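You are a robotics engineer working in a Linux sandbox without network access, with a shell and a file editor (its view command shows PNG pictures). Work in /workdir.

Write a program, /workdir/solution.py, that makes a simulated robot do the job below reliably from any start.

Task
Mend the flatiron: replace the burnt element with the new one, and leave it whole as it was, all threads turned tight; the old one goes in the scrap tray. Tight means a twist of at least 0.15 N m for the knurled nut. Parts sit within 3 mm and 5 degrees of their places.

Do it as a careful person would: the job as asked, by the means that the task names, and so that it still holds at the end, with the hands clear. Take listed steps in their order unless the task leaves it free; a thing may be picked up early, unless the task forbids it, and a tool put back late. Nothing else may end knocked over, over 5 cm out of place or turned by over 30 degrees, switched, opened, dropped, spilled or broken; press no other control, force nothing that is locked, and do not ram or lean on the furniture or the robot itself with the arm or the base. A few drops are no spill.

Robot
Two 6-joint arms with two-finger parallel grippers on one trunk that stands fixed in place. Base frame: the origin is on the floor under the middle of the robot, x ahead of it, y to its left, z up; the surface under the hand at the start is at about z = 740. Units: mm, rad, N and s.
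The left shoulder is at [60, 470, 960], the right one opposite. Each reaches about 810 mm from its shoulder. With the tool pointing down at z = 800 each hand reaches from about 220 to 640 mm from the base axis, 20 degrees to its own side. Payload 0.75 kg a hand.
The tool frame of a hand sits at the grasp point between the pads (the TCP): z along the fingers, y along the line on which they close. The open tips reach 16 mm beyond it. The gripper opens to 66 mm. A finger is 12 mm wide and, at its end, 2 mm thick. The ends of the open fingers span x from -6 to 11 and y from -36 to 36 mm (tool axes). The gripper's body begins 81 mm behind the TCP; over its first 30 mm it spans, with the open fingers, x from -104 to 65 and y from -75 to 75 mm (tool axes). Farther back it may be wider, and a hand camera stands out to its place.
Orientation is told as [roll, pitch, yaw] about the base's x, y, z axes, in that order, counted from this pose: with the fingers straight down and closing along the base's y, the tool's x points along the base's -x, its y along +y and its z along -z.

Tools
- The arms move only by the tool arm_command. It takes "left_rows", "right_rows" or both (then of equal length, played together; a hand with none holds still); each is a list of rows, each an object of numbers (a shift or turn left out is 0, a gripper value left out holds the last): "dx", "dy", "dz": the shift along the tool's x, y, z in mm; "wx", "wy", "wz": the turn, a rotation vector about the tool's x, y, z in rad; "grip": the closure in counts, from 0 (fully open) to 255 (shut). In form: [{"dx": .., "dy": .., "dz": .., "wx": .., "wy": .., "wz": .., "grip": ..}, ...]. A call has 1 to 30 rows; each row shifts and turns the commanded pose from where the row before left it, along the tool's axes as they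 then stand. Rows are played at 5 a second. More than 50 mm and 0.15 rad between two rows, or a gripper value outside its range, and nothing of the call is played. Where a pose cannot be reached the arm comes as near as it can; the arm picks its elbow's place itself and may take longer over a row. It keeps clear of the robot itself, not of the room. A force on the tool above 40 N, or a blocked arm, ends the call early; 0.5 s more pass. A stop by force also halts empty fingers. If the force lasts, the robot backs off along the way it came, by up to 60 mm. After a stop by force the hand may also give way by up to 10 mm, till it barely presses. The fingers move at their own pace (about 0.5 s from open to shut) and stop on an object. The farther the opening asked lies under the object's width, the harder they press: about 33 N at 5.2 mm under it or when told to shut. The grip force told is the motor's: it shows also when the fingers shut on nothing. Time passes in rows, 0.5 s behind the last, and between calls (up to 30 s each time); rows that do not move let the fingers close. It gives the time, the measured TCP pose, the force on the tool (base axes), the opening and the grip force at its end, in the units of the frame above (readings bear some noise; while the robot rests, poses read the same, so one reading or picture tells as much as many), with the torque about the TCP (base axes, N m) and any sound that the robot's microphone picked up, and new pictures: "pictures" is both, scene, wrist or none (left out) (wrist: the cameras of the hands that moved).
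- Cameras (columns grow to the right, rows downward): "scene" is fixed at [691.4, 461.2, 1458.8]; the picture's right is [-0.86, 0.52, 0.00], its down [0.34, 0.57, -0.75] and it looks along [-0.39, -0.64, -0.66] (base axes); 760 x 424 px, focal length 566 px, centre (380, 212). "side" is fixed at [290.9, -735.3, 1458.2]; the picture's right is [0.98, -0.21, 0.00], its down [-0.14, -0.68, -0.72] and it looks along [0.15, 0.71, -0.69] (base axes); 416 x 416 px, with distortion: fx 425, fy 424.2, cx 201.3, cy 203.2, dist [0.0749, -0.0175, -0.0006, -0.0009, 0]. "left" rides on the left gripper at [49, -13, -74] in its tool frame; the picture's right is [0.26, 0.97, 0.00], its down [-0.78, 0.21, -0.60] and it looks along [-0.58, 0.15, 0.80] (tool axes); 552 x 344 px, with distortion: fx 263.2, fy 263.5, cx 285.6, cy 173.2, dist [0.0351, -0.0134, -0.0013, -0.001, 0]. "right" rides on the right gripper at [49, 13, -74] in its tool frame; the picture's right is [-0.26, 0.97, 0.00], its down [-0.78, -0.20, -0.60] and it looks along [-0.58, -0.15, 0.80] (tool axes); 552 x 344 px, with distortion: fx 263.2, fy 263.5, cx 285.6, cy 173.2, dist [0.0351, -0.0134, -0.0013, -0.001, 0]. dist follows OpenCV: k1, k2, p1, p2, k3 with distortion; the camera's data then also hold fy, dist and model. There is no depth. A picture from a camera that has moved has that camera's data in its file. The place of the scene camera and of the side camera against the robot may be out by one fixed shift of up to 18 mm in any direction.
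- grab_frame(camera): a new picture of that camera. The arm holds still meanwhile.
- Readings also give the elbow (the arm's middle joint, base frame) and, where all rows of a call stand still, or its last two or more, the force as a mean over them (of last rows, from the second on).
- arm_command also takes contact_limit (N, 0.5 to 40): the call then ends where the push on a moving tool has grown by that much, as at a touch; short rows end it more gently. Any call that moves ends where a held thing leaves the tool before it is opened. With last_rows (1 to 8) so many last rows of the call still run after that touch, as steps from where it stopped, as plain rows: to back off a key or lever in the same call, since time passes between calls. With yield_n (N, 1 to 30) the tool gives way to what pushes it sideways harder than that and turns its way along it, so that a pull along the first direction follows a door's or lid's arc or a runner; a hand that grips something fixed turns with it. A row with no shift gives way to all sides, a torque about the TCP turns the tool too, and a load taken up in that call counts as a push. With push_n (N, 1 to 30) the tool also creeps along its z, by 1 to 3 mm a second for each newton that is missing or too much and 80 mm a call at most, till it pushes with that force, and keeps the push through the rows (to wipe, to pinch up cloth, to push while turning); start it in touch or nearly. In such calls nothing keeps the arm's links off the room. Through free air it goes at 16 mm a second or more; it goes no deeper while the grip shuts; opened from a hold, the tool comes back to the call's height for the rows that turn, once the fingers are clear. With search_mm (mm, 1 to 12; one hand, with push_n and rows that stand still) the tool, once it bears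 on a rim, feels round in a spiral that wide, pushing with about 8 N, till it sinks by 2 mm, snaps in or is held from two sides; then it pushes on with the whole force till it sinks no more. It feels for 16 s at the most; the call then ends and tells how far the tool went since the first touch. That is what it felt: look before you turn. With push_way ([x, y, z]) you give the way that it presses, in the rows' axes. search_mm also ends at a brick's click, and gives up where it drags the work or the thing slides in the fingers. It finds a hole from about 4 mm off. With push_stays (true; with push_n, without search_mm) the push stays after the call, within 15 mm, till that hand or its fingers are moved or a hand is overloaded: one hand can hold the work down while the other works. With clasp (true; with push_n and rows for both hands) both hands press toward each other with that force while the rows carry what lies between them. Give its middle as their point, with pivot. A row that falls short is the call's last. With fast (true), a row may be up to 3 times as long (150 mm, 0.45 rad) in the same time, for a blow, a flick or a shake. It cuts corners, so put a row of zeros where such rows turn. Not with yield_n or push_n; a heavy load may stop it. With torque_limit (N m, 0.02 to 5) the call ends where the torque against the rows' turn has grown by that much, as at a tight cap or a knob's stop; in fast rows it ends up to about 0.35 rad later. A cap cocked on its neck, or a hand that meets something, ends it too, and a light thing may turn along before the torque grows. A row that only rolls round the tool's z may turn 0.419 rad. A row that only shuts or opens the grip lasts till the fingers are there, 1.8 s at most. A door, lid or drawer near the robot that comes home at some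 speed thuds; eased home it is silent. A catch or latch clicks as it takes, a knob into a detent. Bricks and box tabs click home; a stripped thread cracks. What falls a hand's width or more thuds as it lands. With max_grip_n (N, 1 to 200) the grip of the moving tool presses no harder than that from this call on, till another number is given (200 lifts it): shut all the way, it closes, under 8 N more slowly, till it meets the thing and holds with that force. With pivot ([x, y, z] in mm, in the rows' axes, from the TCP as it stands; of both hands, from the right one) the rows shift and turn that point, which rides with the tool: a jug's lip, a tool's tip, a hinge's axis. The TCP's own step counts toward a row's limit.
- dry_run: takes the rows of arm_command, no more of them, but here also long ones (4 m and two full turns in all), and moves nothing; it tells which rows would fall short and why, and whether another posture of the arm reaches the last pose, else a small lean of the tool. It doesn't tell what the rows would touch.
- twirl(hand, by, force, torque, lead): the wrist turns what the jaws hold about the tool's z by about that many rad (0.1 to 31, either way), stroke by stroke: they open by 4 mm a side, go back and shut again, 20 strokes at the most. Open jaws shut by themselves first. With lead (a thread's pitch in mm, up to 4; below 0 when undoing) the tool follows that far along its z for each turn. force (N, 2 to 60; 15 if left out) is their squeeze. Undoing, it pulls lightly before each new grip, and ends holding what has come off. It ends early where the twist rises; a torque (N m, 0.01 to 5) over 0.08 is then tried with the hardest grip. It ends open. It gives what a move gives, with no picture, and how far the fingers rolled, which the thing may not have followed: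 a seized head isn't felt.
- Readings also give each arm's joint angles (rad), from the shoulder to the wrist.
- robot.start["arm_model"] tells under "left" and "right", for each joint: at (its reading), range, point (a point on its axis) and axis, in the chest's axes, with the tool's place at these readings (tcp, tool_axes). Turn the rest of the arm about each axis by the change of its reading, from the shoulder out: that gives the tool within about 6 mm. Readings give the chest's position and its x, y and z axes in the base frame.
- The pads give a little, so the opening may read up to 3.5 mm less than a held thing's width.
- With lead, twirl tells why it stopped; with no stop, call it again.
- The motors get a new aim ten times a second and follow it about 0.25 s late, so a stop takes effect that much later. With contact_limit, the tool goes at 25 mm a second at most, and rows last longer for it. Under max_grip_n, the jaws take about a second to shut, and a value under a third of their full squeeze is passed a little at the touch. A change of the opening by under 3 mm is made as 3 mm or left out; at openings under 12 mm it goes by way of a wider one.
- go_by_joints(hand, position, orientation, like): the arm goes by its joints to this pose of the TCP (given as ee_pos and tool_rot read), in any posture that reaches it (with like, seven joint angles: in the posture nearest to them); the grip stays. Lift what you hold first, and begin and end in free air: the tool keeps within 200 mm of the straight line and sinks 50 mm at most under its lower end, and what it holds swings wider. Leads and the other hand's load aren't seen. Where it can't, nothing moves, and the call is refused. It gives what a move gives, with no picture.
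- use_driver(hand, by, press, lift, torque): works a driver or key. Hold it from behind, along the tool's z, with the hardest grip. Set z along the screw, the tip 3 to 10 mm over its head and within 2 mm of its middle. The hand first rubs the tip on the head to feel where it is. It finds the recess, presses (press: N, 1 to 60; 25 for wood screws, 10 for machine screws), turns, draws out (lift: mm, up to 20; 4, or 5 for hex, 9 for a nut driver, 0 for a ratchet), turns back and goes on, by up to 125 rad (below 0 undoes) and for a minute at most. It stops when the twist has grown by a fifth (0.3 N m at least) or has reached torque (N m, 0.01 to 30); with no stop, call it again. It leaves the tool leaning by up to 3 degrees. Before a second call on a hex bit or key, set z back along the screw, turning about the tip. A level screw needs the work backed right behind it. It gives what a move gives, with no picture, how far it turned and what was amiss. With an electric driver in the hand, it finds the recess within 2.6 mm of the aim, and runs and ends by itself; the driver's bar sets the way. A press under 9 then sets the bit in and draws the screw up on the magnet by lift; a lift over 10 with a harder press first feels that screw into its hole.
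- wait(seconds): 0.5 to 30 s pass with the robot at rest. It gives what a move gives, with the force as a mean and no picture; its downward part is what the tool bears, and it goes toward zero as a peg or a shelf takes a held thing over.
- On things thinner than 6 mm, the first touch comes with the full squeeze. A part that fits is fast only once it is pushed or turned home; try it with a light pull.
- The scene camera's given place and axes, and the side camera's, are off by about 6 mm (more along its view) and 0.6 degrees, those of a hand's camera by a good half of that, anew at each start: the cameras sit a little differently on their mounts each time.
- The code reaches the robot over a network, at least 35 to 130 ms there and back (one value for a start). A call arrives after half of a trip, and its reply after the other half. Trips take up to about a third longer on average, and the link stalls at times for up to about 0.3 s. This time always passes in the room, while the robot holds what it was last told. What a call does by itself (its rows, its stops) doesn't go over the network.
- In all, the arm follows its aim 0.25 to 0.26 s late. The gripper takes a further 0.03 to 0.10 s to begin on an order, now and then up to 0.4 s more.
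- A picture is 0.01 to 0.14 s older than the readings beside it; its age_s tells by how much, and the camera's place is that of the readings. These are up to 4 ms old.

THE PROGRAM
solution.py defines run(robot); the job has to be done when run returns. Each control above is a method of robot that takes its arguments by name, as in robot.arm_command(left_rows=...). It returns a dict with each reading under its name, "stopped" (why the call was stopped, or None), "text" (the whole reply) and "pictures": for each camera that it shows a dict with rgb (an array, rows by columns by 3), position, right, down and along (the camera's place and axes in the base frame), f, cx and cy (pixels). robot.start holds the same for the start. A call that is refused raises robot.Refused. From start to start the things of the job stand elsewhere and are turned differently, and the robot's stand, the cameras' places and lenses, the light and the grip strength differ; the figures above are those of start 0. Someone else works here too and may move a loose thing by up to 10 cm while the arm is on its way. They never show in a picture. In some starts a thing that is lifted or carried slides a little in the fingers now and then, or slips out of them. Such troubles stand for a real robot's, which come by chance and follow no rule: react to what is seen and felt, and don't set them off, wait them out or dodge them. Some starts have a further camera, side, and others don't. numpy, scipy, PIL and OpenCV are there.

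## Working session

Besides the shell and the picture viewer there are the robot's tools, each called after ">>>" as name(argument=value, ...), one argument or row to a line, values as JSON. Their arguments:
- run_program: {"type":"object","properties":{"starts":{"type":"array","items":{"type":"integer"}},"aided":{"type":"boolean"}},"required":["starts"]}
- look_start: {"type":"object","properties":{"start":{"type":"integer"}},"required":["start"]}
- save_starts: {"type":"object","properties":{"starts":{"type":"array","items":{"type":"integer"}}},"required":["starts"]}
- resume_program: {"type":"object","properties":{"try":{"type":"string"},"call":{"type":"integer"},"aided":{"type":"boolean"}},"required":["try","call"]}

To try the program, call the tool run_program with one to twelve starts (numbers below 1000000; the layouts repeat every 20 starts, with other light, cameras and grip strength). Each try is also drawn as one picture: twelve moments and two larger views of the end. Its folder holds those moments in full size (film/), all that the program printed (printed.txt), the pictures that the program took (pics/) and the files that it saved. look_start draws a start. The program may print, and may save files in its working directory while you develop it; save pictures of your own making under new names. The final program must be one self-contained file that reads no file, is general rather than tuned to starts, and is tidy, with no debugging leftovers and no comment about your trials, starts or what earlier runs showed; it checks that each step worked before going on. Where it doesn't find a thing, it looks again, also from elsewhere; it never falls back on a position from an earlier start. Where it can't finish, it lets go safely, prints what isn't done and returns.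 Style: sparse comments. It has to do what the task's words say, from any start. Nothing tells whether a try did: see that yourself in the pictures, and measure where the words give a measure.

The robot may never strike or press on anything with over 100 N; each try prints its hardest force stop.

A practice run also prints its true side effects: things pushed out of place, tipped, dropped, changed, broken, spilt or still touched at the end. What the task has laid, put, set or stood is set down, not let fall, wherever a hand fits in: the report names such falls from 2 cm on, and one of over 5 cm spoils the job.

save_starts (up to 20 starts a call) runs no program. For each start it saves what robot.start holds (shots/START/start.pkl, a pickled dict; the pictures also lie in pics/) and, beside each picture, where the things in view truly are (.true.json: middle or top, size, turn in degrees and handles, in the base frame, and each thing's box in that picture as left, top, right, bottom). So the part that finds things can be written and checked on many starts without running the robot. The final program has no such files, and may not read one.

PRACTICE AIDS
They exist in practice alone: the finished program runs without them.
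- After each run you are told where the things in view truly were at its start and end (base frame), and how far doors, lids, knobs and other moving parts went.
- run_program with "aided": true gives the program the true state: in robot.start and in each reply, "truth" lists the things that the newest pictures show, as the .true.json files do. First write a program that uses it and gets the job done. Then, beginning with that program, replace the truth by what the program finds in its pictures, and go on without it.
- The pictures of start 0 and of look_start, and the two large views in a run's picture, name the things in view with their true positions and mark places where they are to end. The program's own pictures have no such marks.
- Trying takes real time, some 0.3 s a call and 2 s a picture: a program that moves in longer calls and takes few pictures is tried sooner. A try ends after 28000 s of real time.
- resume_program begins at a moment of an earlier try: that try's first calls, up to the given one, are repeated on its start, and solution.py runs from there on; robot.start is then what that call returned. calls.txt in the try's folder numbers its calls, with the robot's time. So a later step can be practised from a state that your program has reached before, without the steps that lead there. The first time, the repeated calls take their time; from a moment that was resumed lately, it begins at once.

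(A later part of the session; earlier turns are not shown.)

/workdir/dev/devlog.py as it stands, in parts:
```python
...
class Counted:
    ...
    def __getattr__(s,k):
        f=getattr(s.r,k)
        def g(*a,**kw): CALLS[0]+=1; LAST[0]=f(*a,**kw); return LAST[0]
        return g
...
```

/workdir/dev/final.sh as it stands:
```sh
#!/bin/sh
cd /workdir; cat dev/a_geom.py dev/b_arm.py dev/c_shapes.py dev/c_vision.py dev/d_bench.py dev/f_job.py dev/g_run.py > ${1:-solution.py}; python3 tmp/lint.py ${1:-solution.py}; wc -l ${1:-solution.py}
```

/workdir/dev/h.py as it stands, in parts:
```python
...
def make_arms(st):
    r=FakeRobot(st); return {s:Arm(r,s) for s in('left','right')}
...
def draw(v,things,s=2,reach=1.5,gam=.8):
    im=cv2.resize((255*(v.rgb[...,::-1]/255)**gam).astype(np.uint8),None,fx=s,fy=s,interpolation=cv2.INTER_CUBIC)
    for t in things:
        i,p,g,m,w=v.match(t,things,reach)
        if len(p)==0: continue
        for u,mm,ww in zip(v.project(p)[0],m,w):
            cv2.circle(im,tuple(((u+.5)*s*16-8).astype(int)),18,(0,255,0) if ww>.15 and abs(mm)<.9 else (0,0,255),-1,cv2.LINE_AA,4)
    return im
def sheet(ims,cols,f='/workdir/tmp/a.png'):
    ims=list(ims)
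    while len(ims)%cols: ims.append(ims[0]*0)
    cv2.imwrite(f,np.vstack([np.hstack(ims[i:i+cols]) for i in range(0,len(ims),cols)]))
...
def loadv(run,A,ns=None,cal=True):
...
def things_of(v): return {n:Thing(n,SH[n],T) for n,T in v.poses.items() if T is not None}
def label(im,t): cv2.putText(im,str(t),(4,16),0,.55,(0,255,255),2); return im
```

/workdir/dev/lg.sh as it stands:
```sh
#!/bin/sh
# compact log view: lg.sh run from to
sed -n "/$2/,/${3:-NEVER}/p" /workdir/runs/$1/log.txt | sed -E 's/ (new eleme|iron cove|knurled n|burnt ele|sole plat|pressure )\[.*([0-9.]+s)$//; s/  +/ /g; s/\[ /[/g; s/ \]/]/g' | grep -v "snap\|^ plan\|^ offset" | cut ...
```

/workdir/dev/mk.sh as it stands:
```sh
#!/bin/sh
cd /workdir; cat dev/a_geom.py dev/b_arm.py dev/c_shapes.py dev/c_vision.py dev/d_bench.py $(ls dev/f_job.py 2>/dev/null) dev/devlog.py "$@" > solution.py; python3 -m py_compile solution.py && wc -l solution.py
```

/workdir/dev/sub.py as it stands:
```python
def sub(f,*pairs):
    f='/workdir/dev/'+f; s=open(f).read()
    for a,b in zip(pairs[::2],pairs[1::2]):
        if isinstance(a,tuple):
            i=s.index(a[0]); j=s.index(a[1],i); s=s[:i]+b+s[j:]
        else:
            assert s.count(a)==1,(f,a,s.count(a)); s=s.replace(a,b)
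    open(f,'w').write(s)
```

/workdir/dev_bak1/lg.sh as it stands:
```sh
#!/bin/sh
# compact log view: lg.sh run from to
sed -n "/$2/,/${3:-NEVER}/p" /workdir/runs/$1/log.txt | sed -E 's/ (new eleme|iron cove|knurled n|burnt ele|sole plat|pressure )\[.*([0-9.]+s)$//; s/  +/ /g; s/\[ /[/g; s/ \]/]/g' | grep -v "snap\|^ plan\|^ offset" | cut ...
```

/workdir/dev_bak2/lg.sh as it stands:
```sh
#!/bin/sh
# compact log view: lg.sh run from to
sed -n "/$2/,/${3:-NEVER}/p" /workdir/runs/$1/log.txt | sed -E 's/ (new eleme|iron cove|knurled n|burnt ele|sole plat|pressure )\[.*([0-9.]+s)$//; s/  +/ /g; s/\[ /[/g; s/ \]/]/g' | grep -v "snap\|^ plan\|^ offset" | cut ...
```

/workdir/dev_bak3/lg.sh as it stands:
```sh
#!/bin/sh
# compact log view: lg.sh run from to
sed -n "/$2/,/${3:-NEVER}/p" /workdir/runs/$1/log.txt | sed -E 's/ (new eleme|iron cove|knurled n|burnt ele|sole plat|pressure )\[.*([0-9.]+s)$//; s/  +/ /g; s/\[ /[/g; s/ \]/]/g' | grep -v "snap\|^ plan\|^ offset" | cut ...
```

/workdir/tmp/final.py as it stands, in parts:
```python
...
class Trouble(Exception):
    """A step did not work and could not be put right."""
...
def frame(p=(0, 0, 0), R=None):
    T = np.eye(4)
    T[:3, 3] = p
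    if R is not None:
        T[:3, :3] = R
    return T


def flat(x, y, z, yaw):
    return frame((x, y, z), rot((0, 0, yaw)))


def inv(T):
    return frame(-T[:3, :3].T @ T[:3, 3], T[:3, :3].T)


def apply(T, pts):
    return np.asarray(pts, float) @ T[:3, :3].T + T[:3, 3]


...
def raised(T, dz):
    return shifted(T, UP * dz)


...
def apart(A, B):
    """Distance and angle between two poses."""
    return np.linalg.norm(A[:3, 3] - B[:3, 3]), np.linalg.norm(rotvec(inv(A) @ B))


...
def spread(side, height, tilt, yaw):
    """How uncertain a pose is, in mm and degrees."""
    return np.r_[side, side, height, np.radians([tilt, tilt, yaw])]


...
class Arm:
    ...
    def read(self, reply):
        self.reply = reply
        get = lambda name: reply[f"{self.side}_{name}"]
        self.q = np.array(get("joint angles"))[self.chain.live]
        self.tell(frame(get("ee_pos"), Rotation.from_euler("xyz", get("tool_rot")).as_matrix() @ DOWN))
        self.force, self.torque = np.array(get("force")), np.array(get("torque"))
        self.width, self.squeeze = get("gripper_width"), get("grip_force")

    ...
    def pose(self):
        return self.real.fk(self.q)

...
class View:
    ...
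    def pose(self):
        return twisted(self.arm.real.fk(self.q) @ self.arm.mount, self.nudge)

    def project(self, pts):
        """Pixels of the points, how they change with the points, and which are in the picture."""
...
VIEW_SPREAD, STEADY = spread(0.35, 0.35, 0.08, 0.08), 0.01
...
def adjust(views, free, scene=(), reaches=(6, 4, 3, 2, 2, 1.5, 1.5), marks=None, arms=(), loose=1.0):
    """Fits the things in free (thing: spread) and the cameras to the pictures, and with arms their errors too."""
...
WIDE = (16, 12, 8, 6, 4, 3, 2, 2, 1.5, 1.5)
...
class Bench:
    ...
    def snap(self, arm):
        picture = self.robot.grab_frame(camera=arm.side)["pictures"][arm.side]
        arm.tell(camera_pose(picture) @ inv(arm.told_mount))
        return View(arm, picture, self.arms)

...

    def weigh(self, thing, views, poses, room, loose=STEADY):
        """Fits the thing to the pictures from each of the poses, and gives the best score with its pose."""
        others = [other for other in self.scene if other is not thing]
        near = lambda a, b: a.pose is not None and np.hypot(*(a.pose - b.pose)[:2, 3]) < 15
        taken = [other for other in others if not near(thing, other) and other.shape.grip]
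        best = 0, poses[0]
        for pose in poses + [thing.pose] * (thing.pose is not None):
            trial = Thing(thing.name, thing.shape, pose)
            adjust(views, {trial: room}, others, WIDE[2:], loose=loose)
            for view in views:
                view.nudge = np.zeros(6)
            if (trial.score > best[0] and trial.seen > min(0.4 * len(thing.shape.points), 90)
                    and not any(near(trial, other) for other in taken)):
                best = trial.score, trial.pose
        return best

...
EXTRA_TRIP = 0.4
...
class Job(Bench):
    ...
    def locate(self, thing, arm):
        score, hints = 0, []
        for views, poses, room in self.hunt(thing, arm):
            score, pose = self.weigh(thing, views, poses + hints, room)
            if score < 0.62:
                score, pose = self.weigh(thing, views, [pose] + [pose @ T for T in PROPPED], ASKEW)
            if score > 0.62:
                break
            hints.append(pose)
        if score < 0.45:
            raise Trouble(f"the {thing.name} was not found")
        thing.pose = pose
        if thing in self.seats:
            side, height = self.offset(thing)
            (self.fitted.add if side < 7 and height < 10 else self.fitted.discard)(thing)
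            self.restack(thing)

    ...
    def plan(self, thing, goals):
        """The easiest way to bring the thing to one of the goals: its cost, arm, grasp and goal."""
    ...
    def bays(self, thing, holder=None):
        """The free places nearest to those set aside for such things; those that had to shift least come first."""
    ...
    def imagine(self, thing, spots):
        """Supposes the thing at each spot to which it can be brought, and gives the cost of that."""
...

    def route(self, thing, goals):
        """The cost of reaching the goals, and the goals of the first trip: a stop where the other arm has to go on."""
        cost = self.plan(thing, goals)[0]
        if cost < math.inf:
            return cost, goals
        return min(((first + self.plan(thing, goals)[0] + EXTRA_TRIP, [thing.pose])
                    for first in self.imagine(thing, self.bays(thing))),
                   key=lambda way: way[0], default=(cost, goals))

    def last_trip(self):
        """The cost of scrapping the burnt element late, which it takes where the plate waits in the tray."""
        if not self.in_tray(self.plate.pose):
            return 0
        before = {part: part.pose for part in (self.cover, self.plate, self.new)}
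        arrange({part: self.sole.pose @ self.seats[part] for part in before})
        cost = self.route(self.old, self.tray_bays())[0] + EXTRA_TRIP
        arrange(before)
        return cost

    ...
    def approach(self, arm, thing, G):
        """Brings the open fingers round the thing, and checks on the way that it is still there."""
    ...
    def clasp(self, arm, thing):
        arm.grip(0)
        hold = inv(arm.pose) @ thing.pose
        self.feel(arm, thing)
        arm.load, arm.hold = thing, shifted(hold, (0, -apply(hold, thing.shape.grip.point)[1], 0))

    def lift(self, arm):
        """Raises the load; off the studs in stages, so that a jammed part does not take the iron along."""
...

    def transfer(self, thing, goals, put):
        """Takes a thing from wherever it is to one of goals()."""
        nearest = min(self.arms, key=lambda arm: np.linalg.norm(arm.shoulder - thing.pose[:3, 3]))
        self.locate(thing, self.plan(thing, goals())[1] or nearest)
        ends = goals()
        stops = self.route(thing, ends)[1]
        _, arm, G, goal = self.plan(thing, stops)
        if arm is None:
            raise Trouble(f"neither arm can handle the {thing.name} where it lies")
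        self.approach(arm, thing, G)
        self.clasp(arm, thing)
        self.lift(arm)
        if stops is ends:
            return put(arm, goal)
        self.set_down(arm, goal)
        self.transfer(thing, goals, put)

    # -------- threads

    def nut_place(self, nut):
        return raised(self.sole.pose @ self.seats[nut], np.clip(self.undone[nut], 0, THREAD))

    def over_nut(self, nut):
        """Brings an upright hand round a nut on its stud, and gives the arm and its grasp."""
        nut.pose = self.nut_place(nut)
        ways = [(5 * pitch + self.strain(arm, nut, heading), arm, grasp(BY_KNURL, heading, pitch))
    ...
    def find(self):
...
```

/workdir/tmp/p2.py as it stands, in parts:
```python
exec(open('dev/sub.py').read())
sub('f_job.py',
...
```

View /workdir/tmp/a.png

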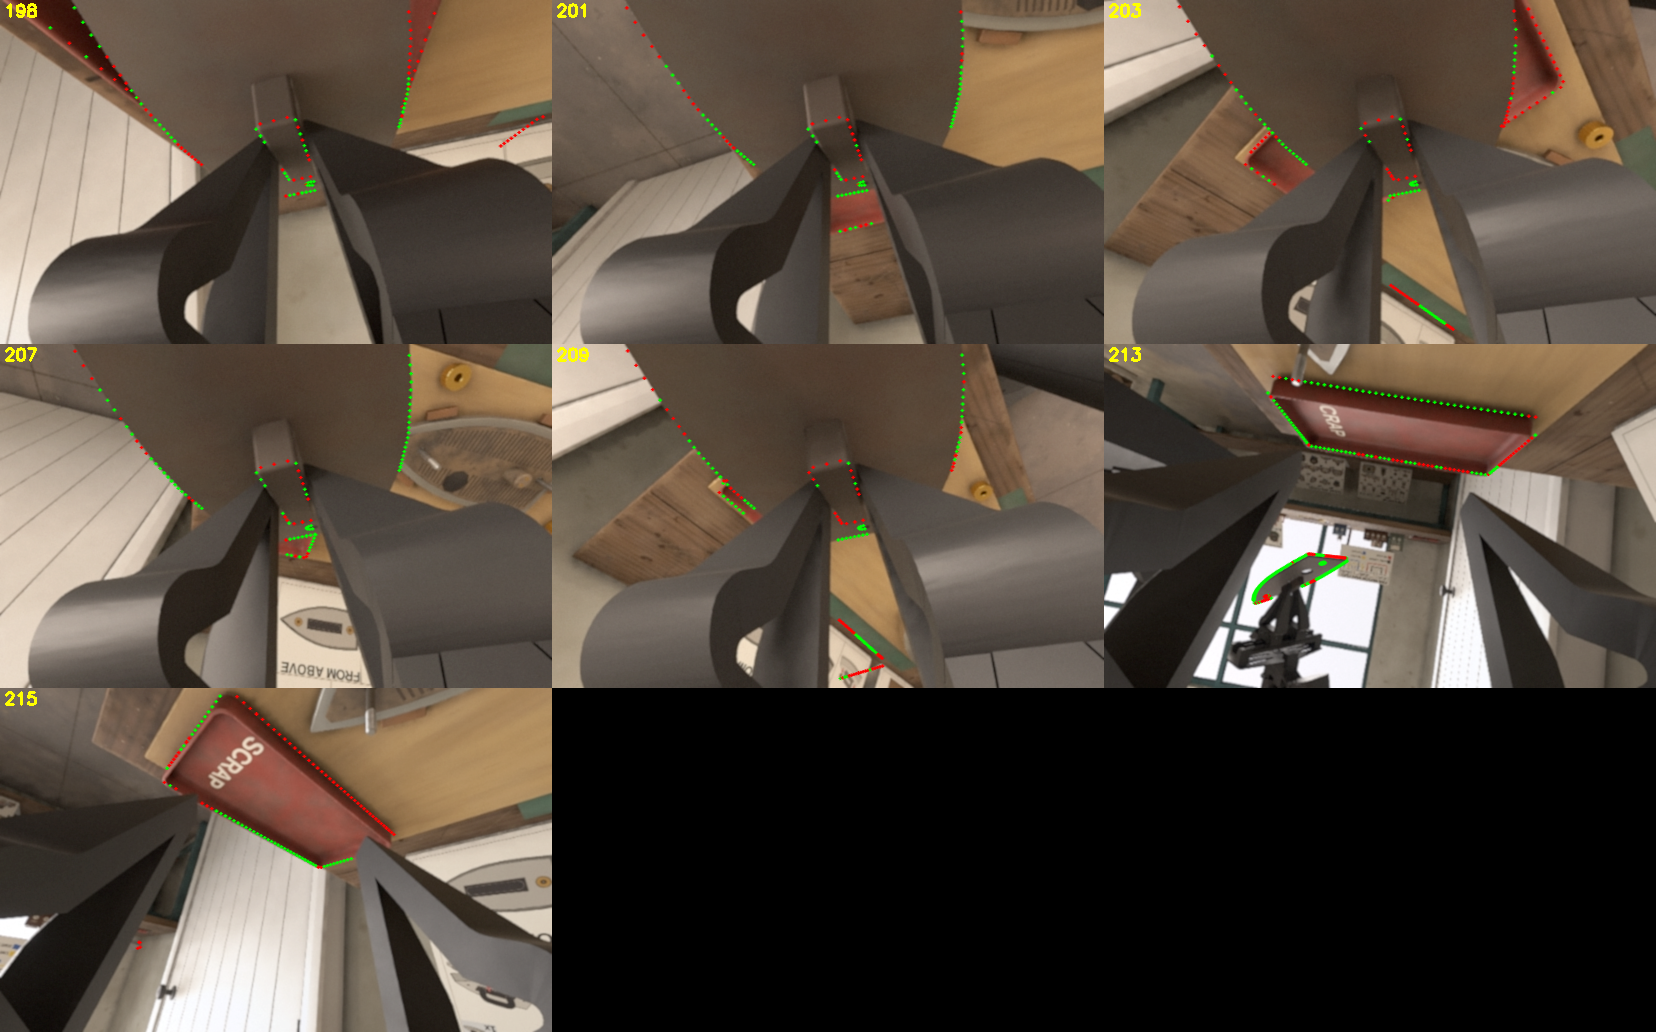

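```bash
cd /workdir && cat > tmp/p.py <<'EOF'
exec(open('dev/sub.py').read())
sub('d_bench.py','''    def weigh(self''','''    def unlikely(self, thing, pose):
        """A handicap for a pose off the board, or farther from the last one than a push takes a thing."""
        off = 0 if self.board.pose is None else (np.abs((inv(self.board.pose) @ pose)[:2, 3]) - (310, 145)).max()
        far = 0 if thing.pose is None else apart(thing.pose, pose)[0] - 110
        return 0.003 * max(off, 0) + 0.001 * max(far, 0)

    def weigh(self''',
'''            if (trial.score > best[0] and trial.seen > min(0.4 * len(thing.shape.points), 90)
                    and not any(near(trial, other) for other in taken)):
                best = trial.score, trial.pose
''','''            score = trial.score - self.unlikely(thing, trial.pose)
            if (score > best[0] and trial.seen > min(0.4 * len(thing.shape.points), 90)
                    and not any(near(trial, other) for other in taken)):
                best = score, trial.pose
''')
sub('f_job.py','''            if score > 0.62:
                break
''','''            if score > (0.62 if thing.pose is None or apart(thing.pose, pose)[0] > 5 else 0.5):
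                break
''',
('    def route(','    def last_trip'),'''    def route(self, thing, goals):
        """The cost of reaching the goals, and the stop on the way, if the other arm has to go on from there."""
        best = self.plan(thing, goals)[0], None
        if best[0] == math.inf:
            for first in self.imagine(thing, self.bays(thing)):
                best = min(best, (first + self.plan(thing, goals)[0] + EXTRA_TRIP, thing.pose), key=lambda way: way[0])
        return best

''',
('    def transfer(','    # -------- threads'),'''    def carry(self, thing, goals, put):
        _, arm, G, goal = self.plan(thing, goals)
        if arm is None:
            raise Trouble(f"neither arm can handle the {thing.name} where it lies")
        self.approach(arm, thing, G)
        self.clasp(arm, thing)
        self.lift(arm)
        put(arm, goal)

    def transfer(self, thing, goals, put):
        """Takes a thing from wherever it is to one of goals()."""
        nearest = min(self.arms, key=lambda arm: np.linalg.norm(arm.shoulder - thing.pose[:3, 3]))
        self.locate(thing, self.plan(thing, goals())[1] or nearest)
        stop = self.route(thing, goals())[1]
        if stop is not None:
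            self.carry(thing, [stop], self.set_down)
            self.locate(thing, self.plan(thing, goals())[1] or nearest)
        self.carry(thing, goals(), put)

''')
sub('devlog.py','''        def g(*a,**kw): CALLS[0]+=1;''','''        if time.time()-T0>8000: raise SystemError('too long')
        def g(*a,**kw): CALLS[0]+=1;''')
EOF
python3 tmp/p.py; dev/final.sh tmp/final.py
for r in runs/029_start*; do echo -n "${r##*start} "; awk '/==== step/{printf "|%s:",$3} /^  thread/{printf "%s",substr($2,1,1)} /pull_tight/{printf "p%s",substr($2,1,1)} /comes_off/{printf "c%s",substr($2,1,1)} /recover/{printf "R"} /checkpoint 12/{printf " %s",$7} END{print ""}' $r/log.txt; done; for r in runs/029_start*; do grep "  search" $r/log.txt | awk -v r=${r##*start} '{for(i=1;i<=NF;i++) if($i=="moved" && $(i-1)<0.66) print r,$0}' | sed -E 's/  +/ /g'| cut -c1-140; done
```

```text
undefined set()
attrs set()
once ['run']
long []
1687 tmp/final.py
320 |0:|1:cT|2:cT|3:|4:|5:|6:T|7:T|8:T|9:|10:FFFTpFpT|11:TpT|12: 2782s
325 |0:|1:cT|2:cTR|3:|4:R|5:|6:FT|7:RT|8:RT|9:R|10:TpFpT|11:TpT|12: 3205s
327 |0:|1:cT|2:cT|3:|4:|5:|6:T|7:T|8:T|9:|10:TpFpFpT|11:TpT|12: 2674s
328 |0:|1:cT|2:cT|3:|4:|5:|6:T|7:T|8:T|9:|10:RTpT|11:TpT|12: 2880s
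329 |0:|1:cT|2:cT|3:|4:R|5:
330 |0:|1:cT|2:cT|3:|4:|5:|6:FT|7:T|8:T|9:|10:TpT|11:TpT|12: 2661s
331 |0:|1:cT|2:cT|3:|4:|5:|6:T|7:T|8:T|9:|10:TpT|11:FTpT|12: 2963s
332 |0:|1:cT|2:RcT|3:|4:|5:|6:T|7:FTT|8:T|9:|10:TpT|11:TpT|12: 3103s
333 |0:|1:cT|2:cT|3:|4:|5:|6:T|7:T|8:T|9:|10:TpT|11:TpFpT|12: 2811s
334 |0:|1:cT|2:cT|3:|4:|5:|6:T|7:T|8:T|9:|10:TpT|11:TpT|12: 3401s
335 |0:|1:cT|2:cT|3:|4:|5:|6:T|7:RRT|8:FFFT|9:|10:TpT|11:TpT|12: 3192s
336 |0:|1:cT|2:cT|3:|4:|5:|6:T|7:T|8:T|9:|10:FFFTpT|11:TpT|12: 2977s
325 search rear nut [141, 143] False [503.31 -37.75 860.88 0. 0.01 -89.5 ] 0.38 moved [ 44.7 -90. -0.3] 0.1s
325 search rear nut [141, 143] False [503.6 -37.95 860.7 3.41 0.62 -89.48] 0.36 moved [ 45. -90.2 -0.5] 0.3s
325 search rear nut [149, 153, 155, 157] True [456.9 53.66 796.89 2.38 -1.1 -89.52] 0.65 moved [ -1.7 1.4 -64.3] 1.6s
325 search pressure plate [238, 240] False [447.65 -35.37 798.69 0.03 -0.01 -82.63] 0.3 moved [ -9.1 -16.2 -0.3] 0.2s
325 search pressure plate [238, 240] False [447.55 -36.07 800.85 -1.77 -1.8 -83.32] 0.36 moved [ -9.2 -16.9 1.8] 0.5s
325 search pressure plate [404, 406] False [ 553.84 -155.95 841.45 0.01 0.06 72.93] 0.21 moved [19.3 78.4 -0. ] 0.2s
325 search pressure plate [404, 406] False [ 554.19 -156.7 844.61 1.1 3.23 72.18] 0.21 moved [19.6 77.6 3.1] 0.5s
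325 search burnt element [534, 536] False [ 570.79 -60.71 768.29 -0.62 -1.07 -113.87] 0.24 moved [-0.9 2. 0.2] 0.2s
325 search burnt element [534, 536] False [ 573.11 -61.56 764.71 4.04 -4.21 -115.99] 0.29 moved [ 1.4 1.1 -3.4] 0.6s
328 search front nut [431, 434] False [ 297.49 -193.3 860.39 0.01 -0.01 -89.23] 0.36 moved [ 2.8 -87.6 0.5] 0.1s
328 search front nut [431, 434] False [ 298.93 -193.84 863.44 5.71 -2.02 -89.33] 0.52 moved [ 4.2 -88.2 3.5] 0.3s
329 search scrap tray [201, 203] False [ 472.43 -238.04 749.86 0.02 0.01 -0.46] 0.5 moved [ 0.8 -0.6 0.1] 0.1s
329 search scrap tray [201, 203] False [ 472.63 -238.16 750.42 2.73 -0.49 -0.2 ] 0.54 moved [ 1. -0.8 0.6] 0.4s
332 search scrap tray [504, 506] True [ 521.1 -339.16 751.3 -0.03 0.08 0.55] 0.62 moved [ 0.2 0.9 -0.6] 0.1s
332 search scrap tray [504, 506] True [ 519.12 -339.51 752.19 -0.57 0.74 0.82] 0.62 moved [-1.8 0.5 0.3] 0.4s
334 search scrap tray [689, 691] False [ 530.4 -334.33 751.7 -0.44 0.31 0.61] 0.5 moved [2.2 1.3 0. ] 0.1s
334 search scrap tray [689, 691] True [ 529.37 -334.16 752.23 -1.46 0.66 0.66] 0.65 moved [1.2 1.4 0.5] 0.4s
335 search pressure plate [353, 355] False [ 483.34 -292.51 833.12 -0.79 0.23 179.36] 0.25 moved [ 0.4 -0.2 -0.5] 0.2s
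335 search pressure plate [353, 355] False [ 483.23 -292.41 833.08 -0.76 0.29 179.4 ] 0.26 moved [ 0.3 -0.1 -0.5] 0.9s
335 search pressure plate [384, 386] False [ 504.38 -206.91 835.55 -0.05 0.07 73.28] 0.2 moved [14.7 80.4 0.7] 0.2s
335 search pressure plate [384, 386] False [ 504.35 -207.56 840.15 -3.56 2.2 71.85] 0.23 moved [14.6 79.7 5.3] 0.5s
```

```bash
cd /workdir && for r in 029_start320 029_start336; do sed -n '/==== step 10/,/release/p' runs/$r/log.txt | grep -v "snap\|  plan\|  offset" | sed -E 's/ (new eleme|iron cove)\[[^k]*(knurled n\[[^ ]*).*/ \2/; s/  +/ /g; s/\[ /[/g; s/ \]/]/g; s/ T \[.*\] w/ w/; s/^#[0-9]+ [0-9]+s t=[0-9.]+//' | sed -n '/lift/,$p' | cut -c1-130 | head -64 | grep -v "^ [0-9]*r . p .* [0-9]\{3\}\.[0-9]*\] e \[.*\] F .* w 65"; echo; done | awk 'NR<=66'
```

```text
 lift 4.5s
 6r r p [296.6 -221.4 877.7] e [-1.9 -0.2 -1.6] [-0.2 0. -0.3] F [-0.1 0.2 -3.3] w 19.5 32.9 
 5r r p [361.8 -201.6 879.9] e [-0.1 -1.8 0.5] [0.1 -0. 0.2] F [-3.9 -3.2 -0.4] w 19.5 32.9 
 3r r p [360.9 -199. 857.6] e [-1.1 0.8 0.7] [0. 0.2 0.1] F [1.5 0.6 1.8] w 19.5 33.3 
 refit [384] True front nut 0.88/32 [76.89 -1.59 85.62 -0.03 0.17 0.17] knurled n[358,-203,847]-70/0
 refit [385] True cover 0.93/78 [1.02 0.66 9.5 -0.02 -0.01 0.13] knurled n[358,-203,847]-70/0
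 5r r p [361.4 -200.4 839.7] e [-1.7 0.6 1.2] [0.2 0. -0.] F [-0.2 0.2 1.4] w 19.5 33.3 
 2r r p [362.8 -200.1 832.5] e [-0.4 0.8 1.1] [0. 0. 0.1] F [0.3 1.3 1.2] w 19.5 33.1 
 2r r p [363.3 -200.4 831.4] e [0.1 0.5 -0.] [0. -0.1 0.1] F [0.3 0.7 0.2] w 19.5 33.0 
 2r r p [363.2 -200.5 831.4] e [0. 0.4 -0.] [0. 0. 0.1] F [0.2 0.7 0.4] w 19.5 32.7 
 2r r p [362.7 -201.6 830.8] e [-0.4 -0.7 -0.7] [-0.1 0.1 0.] F [0.9 0. 1.7] w 19.5 33.2 
 2r r p [364.5 -201.7 829.6] e [1.3 -0.8 -1.9] [-0.1 -0.3 0.1] F [-0.4 0. 0.5] w 19.5 32.8 
 2r r p [362.9 -201.5 829.6] e [-0.2 -0.6 -1.9] [-0.1 0.1 -0.1] F [-2. -1.4 0.8] w 19.5 32.9 
 trim [[-0.28, -0.62, -1.86]]
 6r r p [364.2 -200.9 825.1] e [1.3 0.7 5.1] [0.2 -0.3 -0.] F [-1.9 -3.7 13.8] w 19.4 32.8 
 23r r p [364.7 -200.5 824.8] e [1.8 1. 4.8] [0.3 -0.4 -0.] F [0.9 1.5 13.5] w 19.4 32.8 
 thread False 40.6s
 4r r p [363.1 -202.1 879.1] e [-1.5 -1.7 0.2] [-0.1 0.1 0.1] F [-0.4 -0.1 -2.3] w 19.4 33.7 
 2r r p [363.3 -201.6 878.6] e [0.2 -0.7 -0.3] [0.1 -0.3 -0.1] F [-2.3 -2.5 -0.8] w 19.4 33.2 
 3r r p [361.4 -202.6 852.8] e [-1.7 -1.7 -3.7] [-0.3 0.2 -0.2] F [0.5 -0.7 1.2] w 19.4 33.1 
 refit [398] True front nut 0.76/32 [78.92 -1.98 81.76 -0.16 3.41 -0.12] knurled n[359,-206,843]-68/1
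 refit [399] True cover 0.91/79 [-0.21 -0.03 9.83 -0.02 -0. 0.06] knurled n[359,-206,843]-68/1
 4r r p [364.5 -198.8 838.5] e [1.4 1.2 0.6] [0. -0.4 0.1] F [-3.4 -2.8 0.] w 19.4 33.3 
 2r r p [364.5 -198.1 831.6] e [1.4 1.8 0.7] [0.1 -0. 0.] F [0.5 1. 1.1] w 19.4 32.8 
 2r r p [364.2 -199.3 830.5] e [1.1 0.6 -0.4] [-0.2 -0.1 0.1] F [2.8 2.9 -2.8] w 19.4 32.3 
 2r r p [363.4 -199.9 830.5] e [0.3 0. -0.4] [-0.1 -0.1 -0.1] F [4.2 3.5 -2.6] w 19.4 33.3 
 2r r p [363. -200.6 830.5] e [-0.1 -0.7 -0.3] [-0.2 -0. -0.1] F [3.7 3.7 -2.] w 19.4 33.4 
 2r r p [363. -200.6 830.5] e [-0.1 -0.7 -0.3] [-0.2 -0. -0.1] F [3.9 3.9 -1.8] w 19.4 32.6 
 2r r p [363.2 -200.5 831.3] e [0.1 -0.6 0.4] [-0.1 -0.1 -0.1] F [2.6 2.6 -1.6] w 19.4 33.3 
 2r r p [362.9 -199.2 830.6] e [-0.2 0.7 -0.2] [0.4 -0. -0.1] F [3.3 3.7 -2.2] w 19.4 33.2 
 2r r p [362. -200.7 831.] e [-1.1 -0.8 0.1] [0. 0.2 -0.1] F [1.9 2.9 -2.1] w 19.4 32.9 
 trim [[-1.18, -0.74, 0.12]]
 7r r p [362.5 -201.2 825.] e [0.4 -0.5 5.6] [0. -0.3 0.2] F [-4.2 -3.4 15.] w 19.4 32.5 
 24r r p [362.9 -201.1 824.5] e [0.9 -0.5 5.1] [0.2 -0.4 0.] F [-0.8 -1.5 12.7] w 19.3 32.5 
 thread False 39.2s
 4r r p [362.3 -199.6 880.9] e [-0.6 1.6 2.7] [0.5 -0.3 -0.1] F [-0.6 -0.2 -3.5] w 19.3 33.5 
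 2r r p [363.1 -199.6 880.5] e [-0. 0.4 2.2] [0.2 -0.2 -0.2] F [-3.1 -2.4 1.] w 19.3 33.0 
 3r r p [361.2 -202.2 854.2] e [-2. -2.2 -1.7] [-0.4 0.5 0.3] F [-0.7 0.7 1.4] w 19.3 32.6 
 refit [414] True front nut 0.73/33 [79.59 -2.44 83.36 -0.28 -0.32 0.29] knurled n[358,-207,845]-67/1
 refit [415] True cover 0.94/78 [-0.49 0.15 10.05 -0.02 0.01 0.04] knurled n[358,-207,845]-67/1
 4r r p [363.7 -202. 834.9] e [0.3 -1.2 -3.] [-0.2 0.1 0.2] F [1.2 1.5 1.7] w 19.3 32.7 
 2r r p [364.1 -201.5 831.6] e [0.7 -0.7 0.7] [0.1 -0.1 0.1] F [1. 0.8 1.] w 19.3 32.6 
 2r r p [363. -200.5 830.4] e [-0.5 0.3 -0.5] [0.2 0.2 -0.2] F [-0.7 -0.5 0.4] w 19.3 33.6 
 2r r p [363.2 -200.9 830.2] e [-0.3 -0.1 -0.7] [0.1 0.2 -0.3] F [-0.8 -1.6 -1.] w 19.3 32.8 
 2r r p [363.2 -201. 830.] e [-0.3 -0.2 -0.9] [0. 0.2 -0.3] F [-0.7 -0.3 0.3] w 19.3 34.0 
 2r r p [363.2 -201. 830.] e [-0.3 -0.2 -0.9] [0. 0.2 -0.3] F [-1.6 -0.1 1.5] w 19.3 32.9 
 2r r p [363.1 -201.1 828.4] e [-0.4 -0.3 -2.5] [0. 0.3 -0.4] F [-1.3 -1.3 0.4] w 19.3 32.8 
 trim [[-0.45, -0.31, -2.52]]
 6r r p [364.2 -199.9 824.5] e [1.1 1.2 5.1] [0. -0.4 0.4] F [-3.8 -3.8 15.2] w 19.3 32.8 
 23r r p [365.4 -199.2 824.3] e [2.3 1.9 4.9] [0.4 -0.4 -0.3] F [-0.2 0.2 8.9] w 19.3 33.1 
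 thread False 35.3s
 4r r p [367.9 -197. 876.] e [2.5 2.3 -2.3] [-0.2 -0. 0.1] F [-0.2 -0.7 -2.8] w 19.3 32.8 
 2r r p [364.7 -199.4 880.1] e [1.3 0.1 1.8] [0.2 -0.5 0.3] F [3.8 2.5 -1.2] w 19.3 32.7 
 3r r p [363.8 -196.6 854.7] e [0.4 2.9 -1.2] [0.1 -0.2 -0.3] F [1.6 0.5 1.6] w 19.3 33.4 
 refit [428] True front nut 0.69/32 [75.22 0.56 83.96 0.46 -3.53 -0.27] knurled n[361,-201,845]-67/1
 refit [429] True cover 0.96/79 [-0.1 0.29 9.96 -0.02 0. 0.03] knurled n[361,-201,845]-67/1
 4r r p [363.3 -197.7 837.8] e [-0.5 0.9 -0.1] [-0.2 0. 0.2] F [0.4 0.4 2.4] w 19.3 33.2 
 2r r p [364.6 -198.9 831.3] e [0.8 -0.2 0.4] [0. -0.2 -0.1] F [0.8 0.7 1.4] w 19.3 33.0 
 2r r p [362.1 -200.4 829.9] e [-1.7 -1.7 -1.] [-0.4 0.6 -0.3] F [-0.2 -0.3 0.7] w 19.3 32.9 
 2r r p [363.7 -199.4 829.6] e [-0. -0.8 -1.3] [0.3 0.2 -0.2] F [-0.3 0.6 0.1] w 19.3 33.4 
 2r r p [363.5 -199.1 829.6] e [-0.2 -0.4 -1.3] [0.4 0.3 -0.6] F [-0.5 -2.1 -0.1] w 19.3 33.3 
 2r r p [363.5 -199.1 829.6] e [-0.2 -0.4 -1.3] [0.4 0.3 -0.6] F [-0.5 -1.2 -0.1] w 19.3 33.6 
 2r r p [363.5 -199.1 829.6] e [-0.2 -0.4 -1.3] [0.4 0.3 -0.6] F [-1. -0.8 0.4] w 19.3 32.6 
 trim [[-0.33, -0.33, -1.33]]

 lift 4.7s
```

```bash
cd /workdir && W=150 dev/lg.sh 029_start332 "==== step 2" "recover" | sed -E 's/^#[0-9]+ [0-9]+s//' | tail -22; grep -B1 -h "left the tool" runs/029_*/log.txt | cut -c1-150 | sed -E 's/  +/ /g'
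```

```text
 t=302.9 3r r p [459.8 -41.4 819.6] e [1.3 0.8 0.2] [-0. -0.4 -0.1] F [1.3 1.2 2.5] T [-0.08 0.06 -0.02] w 32.0 0.1 
 t=303.9 2r r p [457.4 -41.9 810.6] e [-1.2 0.3 -2.9] [-0.3 0.4 0.1] F [-6. -4.7 -0.4] T [-0.04 -0.05 0.04] w 32.0 0.0 
 t=304.9 2r r p [459.1 -42.7 811.2] e [0.5 -0.5 -2.3] [-0.3 -0.1 0.2] F [6.9 7. -2.] T [-0.05 0.07 0.] w 32.0 0.1 
 t=305.9 2r r p [460.4 -41.4 815.5] e [1.9 0.8 2.1] [0.2 -0. 0.] F [4.9 5.3 -1.5] T [-0.15 0.05 0.02] w 32.0 0.0 
 t=306.7 1r r p [461.8 -39.9 818.2] e [3.3 2.3 4.8] [0.6 -0.4 0.] F [-3.7 -3. -1.1] T [0.07 0.01 -0.02] w 32.0 0.0 
 t=308.0 1r r p [461.9 -39.9 819.5] e [3.4 2.3 6.1] [0.6 -0.4 0.] F [-3.7 -4.6 -0.9] T [0.09 -0.08 -0.02] w 29.0 0.0 
 t=309.0 2r r p [461.4 -39.2 817.4] e [2.9 3. 4.] [0.6 -0.5 0.1] F [8.6 8.9 -1.5] T [-0.05 0.07 0.01] w 29.0 0.0 
 t=310.0 2r r p [461.3 -39.3 817.3] e [2.8 2.9 3.9] [0.6 -0.5 0.1] F [8.4 8.8 -1.7] T [-0.03 0.08 0.05] w 29.0 0.0 
 t=311.0 2r r p [460.7 -40.1 817.] e [2.2 2.1 3.6] [0.5 -0.4 0.1] F [8.1 8.1 -1.1] T [-0.04 0.07 0.01] w 29.0 0.2 
 t=311.8 1r r p [460.8 -40. 817.] e [2.3 2.2 3.6] [0.6 -0.5 0.1] F [-1.1 -1.2 -2.2] T [0.01 0.03 0.] w 29.0 0.0 
 t=321.4 30r r p [459.9 -37.7 821.8] e [1.4 4.5 8.4] [0.9 -0.5 -0.5] F [1.4 1.5 5.3] T [-0.11 0.27 -0.05] w 19.4 32.0 
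 strokes 0.05 undone 0.5 lag6 0.7 [([390.0, -209.0, 760.0], -170.0), ([461.0, -46.0, 802.0], 69.0)] 46.1s
 t=322.8 1r r p [460.1 -38.1 821.8] e [1.6 4.1 8.4] [0.7 -0.5 -0.4] F [-0.3 -2. 0.9] T [-0.04 0.09 -0.01] w 30.4 0.0 
 t=323.9 2r r p [461.2 -40.1 816.2] e [2.7 2.1 2.3] [0.6 -0.5 0.1] F [-0.4 -0.6 1.4] T [-0.01 -0.02 -0.01] w 30.4 0.1 
 t=324.9 2r r p [457.5 -43.7 811.7] e [-1.1 -1.5 -2.3] [-0.4 0.4 0.1] F [-0.5 0.1 0.4] T [0.06 -0.08 0.01] w 30.4 0.0 
 t=325.9 2r r p [460.7 -40.2 818.6] e [2.2 2. 4.7] [0.4 -0.4 0.2] F [8.2 8.5 -1.4] T [-0.08 0.05 -0.01] w 30.4 0.0 
 t=326.8 1r r p [462.1 -38.8 821.1] e [3.6 3.4 7.2] [0.6 -0.7 0.1] F [-4.2 -5. -2.1] T [0.05 -0.09 0.02] w 30.4 0.0 
 t=336.3 30r r p [461.7 -36.7 827.2] e [3.2 5.5 13.3] [1.2 -0.9 -0.1] F [-2.5 -3.3 0.6] T [-0.02 0.11 -0.01] w 17.2 0.0 
 t=338.1 1r r p [462.1 -37.1 827.2] e [3.6 5.1 13.3] [1. -1.1 0.] F [-2.8 -2.4 -0.2] T [0.06 -0.02 0.] w 40.2 0.1 
 t=339.7 5r r p [463.5 -35.6 881.1] e [2.2 2.3 8.8] [0.9 -0.4 -0.] F [4.8 5.6 -0.6] T [-0.05 0.02 -0.01] w 40.2 0.1 
 release 2.6s
 recover 2.6s
 lift 1.9s
#136 1265s t=430.0 3r l p [458.3 54. 882. ] e [0.5 0.3 3.7] [-0.4 -0.3 0. ] F [ 0. 0.9 -0.1] T [ 0. 0.11 -0.01] w 0.0 25.3 stopped in row 3 (l
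--
#230 1440s t=565.1 8r r p [454.8 -28.3 799.8] e [-0.8 -1. -2. ] [-0.3 0.2 0.3] F [ 5.1 3.8 -9.5] T [ 0.02 -0.11 -0.18] w 11.8 32.6 
#231 1442s t=566.7 3r r p [456.5 -25.1 825.7] e [ 0.9 2.2 10.1] [ 1. -0.7 0.5] F [1.3 0.8 1.2] T [-0.04 0.01 0.06] w 0.0 25.7 stopped in row 3 (r
--
 lift 4.2s
#398 1765s t=820.5 4r r p [ 526.7 -234.9 867.2] e [ 8. 4.1 14.6] [ 1.1 -1.9 -0.1] F [1.5 0.3 0.7] T [-0.05 0.08 -0.04] w 0.0 25.3 stopped in row 4
--
 clasp 3.1s
#528 2015s t=1015.1 5r r p [587.6 -29.3 790.9] e [-1.8 -1.8 -5.7] [-0.7 0.8 0.1] F [ 1.5 0.8 -0.3] T [-0.07 0.08 -0.01] w 0.0 25.7 stopped in row 
--
 lift 4.0s
#426 1789s t=819.5 6r r p [ 294.5 -104.6 879.8] e [-0.3 -0.1 -1.2] [-0.2 0. -0.1] F [-0.1 0.7 -1.1] T [-0.04 -0.01 0.01] w 0.0 25.6 stopped in ro
--
 lift 3.8s
#348 1550s t=693.7 4r r p [ 478.4 -292.5 858.9] e [5. 1.2 5.4] [ 0.4 -1.1 -0. ] F [-1.6 -0.1 0. ] T [ 0.07 -0.04 0.03] w 0.0 26.0 stopped in row 4
--
 lift 4.1s
#379 1613s t=750.5 4r r p [ 486.2 -287.7 860. ] e [5.5 2.4 6.6] [ 0.6 -1.3 0.2] F [-0.6 -0.9 0.5] T [ 0.07 -0.11 0.02] w 0.0 25.6 stopped in row 4
```

```bash
cd /workdir && cat > tmp/n1.py <<'EOF'
exec(open('/workdir/dev/h.py').read())
import re,glob
rows=[]
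for f in sorted(glob.glob('runs/02[789]*/log.txt')):
    run=f.split('/')[1]; A=None; txt=open(f).read()
    for m in re.finditer(r'refit \[(\d+)\] True (\w+ nut) \S+ \[(.*?)\].*\n.*snap.*\n  refit \[(\d+)\] True cover \S+ \[(.*?)\](?:.*\n){1,22}?  trim \[\[(.*?)\]\](?:.*\n){1,4}?  thread (\w+)',txt):
        A=A or make_arms(int(run[-3:])); v=loadv(run,A,[int(m.group(4))])[0]
        n=np.array(m.group(3).split(),float); c=np.array(m.group(5).split(),float); tr=np.array(m.group(6).split(','),float)
        est=apply(inv(flat(*c[:3],math.radians(c[5]))),n[:3])+[math.radians(n[4])*8,-math.radians(n[3])*8,0]*np.array(1 if abs(n[5])<20 else 0)
        C=[x for x in v.truth if x['name']=='iron cover']; N=[x for x in v.truth if x['name']=='knurled nut' and x['centre'][2]>820]
        if not C or not N: continue
        TC=flat(*C[0]['centre'],math.radians(C[0]['yaw']))@frame((-13,0,-42)); true=apply(inv(TC),N[0]['centre'])-[0,0,8]
        so=v.poses['sole']; H=inv(so)@v.arm.pose; head=math.degrees(math.atan2(-H[1,0],-H[0,0])); pitch=math.degrees(math.acos(-H[2,2]))
        hold=v.hs[v.arm.side][3]; g=apply(hold,(0,0,10))
        rows.append((m.group(2)[0],v.arm.side[0],round(head/45)*45,run[-3:],round(pitch),(true-est).round(1),g.round(1),n[3:5].round(1),(so[:3,:3].T@tr).round(1)[:2],m.group(7)[0]))
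for r in sorted(rows,key=lambda r:r[:4]): print(*r)
EOF
python3 tmp/n1.py
```

```text
f r -180 242 0 [ 0.2 -0.7  2.4] [ 0.3 -0.2 13.2] [-0.   0.4] [-0.   0.9] T
f r -180 243 0 [0.2 0.2 0.2] [ 0.9  0.2 10. ] [0.1 3.9] [-1.2  0.6] T
f r -180 247 4 [-0.2  0.4  0.7] [-0.8  0.2  9.2] [-0.2 -0.2] [-0.4  0.5] T
f r -180 249 4 [ 0.4  1.3 -0.3] [ 1.   0.1 10. ] [-0.2  0. ] [-0.2  0.1] T
f r -180 252 1 [-1.   0.9 -0.8] [-0.9  0.3 10.2] [-0.1  0.6] [ 0.1 -0.1] T
f r -180 254 0 [ 0.7 -0.   1.7] [-0.8 -0.3 13.3] [-0.1  3.5] [-0.2  0.1] T
f r -180 300 4 [1.3 0.4 3. ] [-1.4 -0.1 13.2] [ 0.1 -4.3] [0.5 0.4] T
f r -180 301 1 [0.5 0.2 0.1] [-0.9  0.4 10.2] [-0.2  4.3] [0.4 0.1] F
f r -180 301 3 [ 0.3  0.4 -0.1] [-1.   0.4 10.4] [-0.   0.8] [ 2.3 -0.6] F
f r -180 301 4 [0.8 0.1 0.1] [-1.1  0.3 10.5] [-0.3  0.3] [-0.3 -0. ] F
f r -180 301 4 [ 0.3  0.3 -0.2] [-1.1  0.3 10.5] [-0.2 -0. ] [1.8 0.4] T
f r -180 314 1 [-0.  -0.7  0.3] [0.2 0.1 9.4] [0.1 4.1] [-0.2 -0.1] T
f r -180 320 0 [1.1 0.4 0.9] [-0.2 -0.   9.4] [-0.   0.2] [ 0.6 -0.3] F
f r -180 320 1 [0.4 1.  1.1] [-0. -0.  9.] [-0.2  3.4] [ 0.7 -1.2] F
f r -180 320 4 [1.  0.6 1.7] [-0.1  0.   9. ] [-0.3 -0.3] [ 0.3 -0.5] F
f r -180 325 1 [ 2.1 -0.5  3.7] [-0.6 -0.4 13.4] [0.2 0.3] [-0.1  0.4] T
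f r -180 327 0 [-1.5 -0.4 -0.9] [ 0.2  0.2 10.1] [0.2 4. ] [0.5 0.1] T
f r -180 332 0 [-0.8 -1.   1.3] [ 0.4 -0.1 10.3] [-0.1 -0. ] [0.1 0.2] T
f r -180 335 4 [-0.  -0.6 -0.2] [-0.7  0.   8.9] [0.4 0.2] [-0.3 -0.1] T
f r 135 255 1 [ 1.2 -1.   2.6] [-1.6 -0.8 13.4] [-0.   0.2] [ 0.4 -0.2] T
f r 135 256 5 [ 1.5 -0.8  2.2] [-0.6 -0.2 14.2] [0.1 0.2] [-0.3 -0.1] T
f r 135 307 0 [-0.2 -0.6  2.5] [-1.9 -0.6 12.2] [-0.   0.1] [ 1.1 -0.5] T
f r 180 226 0 [ 0.4 -0.2 -0.7] [ 0.4  0.1 10.6] [0.2 4.7] [0.1 0.3] F
f r 180 226 4 [-0.2  0.  -0.3] [ 0.4 -0.  10.7] [0.3 0.1] [ 0.4 -0.1] T
f r 180 240 1 [0.7 0.1 0.4] [ 0.6  0.2 12.2] [0.2 0.5] [0.1 0.1] T
f r 180 249 0 [ 0.6  1.1 -0.4] [ 0.9  0.2 10.1] [-0.1  4.4] [-0.   0.1] F
f r 180 259 5 [ 0.3 -0.5 -0.6] [-0.6  0.1  9.2] [ 0.1 -0. ] [-0.1  0.2] T
f r 180 312 0 [1.5 0.1 2.8] [-0.9 -0.3 12.6] [ 0.1 -0. ] [-0.3 -0.3] T
f r 180 320 4 [0.2 0.8 1. ] [-0.1  0.   9. ] [ 0.5 -3.5] [ 0.3 -0.3] T
f r 180 328 4 [-0.1 -1.1  0.7] [ 0.8 -0.2 10.5] [0.2 0.8] [-0.2 -0.4] T
f r 180 330 0 [2.1 0.2 3.7] [-1.8 -0.5 12.8] [-0.5  0.3] [-0.2 -0.3] T
f r 180 331 0 [-0.  -0.4  0.7] [-0.1  0.1  9.6] [0.1 4.4] [ 0.8 -0.9] T
f r 180 333 4 [ 0.7 -0.   0.2] [ 0.3 -0.1  9.6] [-0.2  0.1] [-0.   0.2] T
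f r 180 334 0 [ 0.2 -0.5  0.6] [-0.8  0.1  8.5] [0.  0.2] [-0.1 -0.4] T
f r 180 336 3 [-1.  -0.2  0.4] [-0.4  0.   9.6] [-0.1 -0.1] [0.8 1.2] F
f r 180 336 3 [-1.1 -0.6  0.6] [-0.5  0.2  9.7] [-0.1 -0.2] [0.  0.3] F
f r 180 336 3 [-1.3 -0.5  0.5] [-0.5  0.1  9.7] [-0.2 -0.2] [-0.9 -0.3] F
f r 180 336 3 [-0.3 -1.2  0.7] [-0.4  0.1  9.7] [ 0.  -0.2] [-0.4  0.1] T
r l 0 226 4 [-1.2  0.7 -0.3] [-0.6 -0.5  8.4] [0.1 4.2] [0.9 0.5] T
r l 0 242 0 [-2.4 -1.3  4.3] [-2.1  0.6 12.4] [0.1 0. ] [0.8 0.6] T
r l 0 243 4 [-1.6  1.  -0.3] [ 0.2 -0.2 10.3] [0.2 0.4] [-0.2 -0.5] T
r l 0 247 1 [-0.9 -1.   0.3] [ 0.9 -0.3 10.6] [0.3 0. ] [0. 0.] T
r l 0 249 4 [-1.4  0.3  0.5] [ 1.5 -0.1  8.4] [ 0.7 -0.2] [ 0.  -0.1] T
r l 0 259 11 [-2.1 -0.2 -0.3] [-2.1  0.3  7.5] [0.6 4.7] [-0.1 -0.4] T
r l 0 301 4 [-1.  -0.8  0.2] [-0.2 -0.1  9.8] [0.2 3.5] [-0.4 -0.6] T
r l 0 307 0 [-1.8  0.4 -0.2] [-0.2 -0.1  8.4] [-0.  -3.9] [ 0.1 -0.2] T
r l 0 325 4 [-2.6  0.3 -0.1] [-0.3  0.3 10.6] [0.2 0.1] [1.1 0.6] T
r l 0 327 1 [-1.6 -0.   0.8] [ 0.4 -0.2  9.7] [-0.3  0. ] [0.2 0.1] T
r l 0 328 3 [-1.1  0.2  0.2] [ 1.3 -0.1  9.5] [0.2 3.3] [-1.1 -0.5] T
r l 0 330 4 [-0.1  1.7 -0.6] [ 1.  -0.2 10.4] [-0.1  3.5] [ 0.2 -0.6] T
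r l 0 331 1 [-1.6 -0.2  1.3] [-0.2  0.2  9.4] [-0.1  0.2] [-0.6 -1.1] F
r l 0 331 1 [-1.9 -0.3  1.9] [-0.3  0.2  9.7] [0.1 0.5] [ 0.1 -0.4] T
r l 0 333 0 [-0.8  1.5  0.9] [ 0.9 -0.1 10.5] [0.1 0.1] [0.2 0. ] T
r l 0 336 8 [-1.8  1.3  0.1] [ 0.6 -0.   7.7] [0.3 3.9] [ 0.1 -0.2] T
r r -180 255 11 [-1.3 -1.5  1. ] [ 0.2 -0.5 11. ] [-3.3 -3.3] [0.3 0.1] T
r r -180 332 8 [-0.3 -0.9  1.2] [-0.1 -0.4 10.6] [ 0.4 -0.2] [-0.  -0.3] T
r r -180 335 9 [-0.7 -0.6 -0. ] [-0.4 -0.2 11.6] [ 0.2 -0.2] [ 0.9 -0.3] T
r r 0 256 1 [-2.6  0.6  2.9] [-1.4 -0.7 13.1] [-0.5 -0.4] [-0.  -0.1] F
r r 45 300 4 [-1.7 -0.6  2.8] [-1.5 -0.3 12.7] [1.4 4. ] [0.1 0.3] F
r r 45 300 1 [-2.1 -0.5  2.5] [-1.5 -0.2 12.8] [1.4 4. ] [-1.   0.6] F
r r 45 300 4 [-3.2 -1.9  2.9] [-1.6 -0.4 12.9] [-0.9 -3.6] [ 0.1 -0.2] T
r r 180 240 1 [ 1.7 -1.7  4.1] [-2.4 -0.7 13. ] [ 0.1 -0.2] [ 0.2 -0.1] T
r r 180 252 8 [ 0.  -1.3  0.9] [ 0.4 -0.3 12.6] [0.2 3.9] [ 0.3 -0.1] T
r r 180 254 4 [ 0.  -0.5  1.9] [-0.2 -0.4 13.3] [-1.1 -3.8] [ 0.8 -0.3] T
r r 180 312 4 [ 0.1 -1.   1.7] [-1.2 -0.5 13.3] [-0.  -4.3] [ 0.9 -0.3] T
r r 180 314 8 [-0.3 -0.5  0.3] [-0.7  0.2  9. ] [-1.  -3.8] [0.5 0. ] T
r r 180 320 4 [3.  0.9 0.9] [ 0.3 -0.  10.5] [ 0.1 -4.2] [0.  0.1] T
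r r 180 334 8 [ 0.2 -0.5  1.1] [-0.  -0.1  9.7] [-0.1 -0. ] [ 0.3 -0. ] T
```

```bash
cd /workdir && cat > tmp/n2.py <<'EOF'
exec(open('/workdir/dev/h.py').read())
import re,glob
R=[];ims=[]
for f in sorted(glob.glob('runs/02[89]*/log.txt')):
    run=f.split('/')[1]; A=make_arms(int(run[-3:])); txt=open(f).read()
    for m in re.finditer(r'refit \[(\d+)\] \w+ (\w+ nut) .*\n  lift',txt):
        if m.start()<txt.find('==== step 10') or txt.find('==== step 10')<0: continue
        v=loadv(run,A,[int(m.group(1))])[0]; S=things_of(v); t=S[m.group(2)]; T0=t.pose; sc=[]
        for dz in (-8,-6,-4,-2,0,2,4,6,8):
            t.pose=raised(T0,-dz); adjust([v],{t:spread(1.5,.7,1,.01)},[x for n,x in S.items() if n!='board'],WIDE[3:],loose=STEADY); sc.append(t.score)
            if dz in(0,4) and len(ims)<24:
                u=v.project(T0[None,:3,3]+[0,0,12])[0][0].astype(int)*3; ims.append(label(draw(v,[t],3)[u[1]-130:u[1]+130,u[0]-130:u[0]+130].copy(),f'{run[-3:]} {dz} {t.score:.2f}'))
        R.append(sc)
R=np.array(R); print(len(R),R.mean(0),R.std(0),(R-R[:,4:5]).max(0),sep='\n'); sheet(ims,6)
EOF
python3 tmp/n2.py
```

```text
41
[0.18 0.21 0.34 0.51 0.78 0.79 0.32 0.1  0.12]
[0.07 0.09 0.1  0.15 0.13 0.26 0.31 0.07 0.07]
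[-0.3  -0.3  -0.14 -0.03  0.    0.42  0.4  -0.34 -0.36]
```

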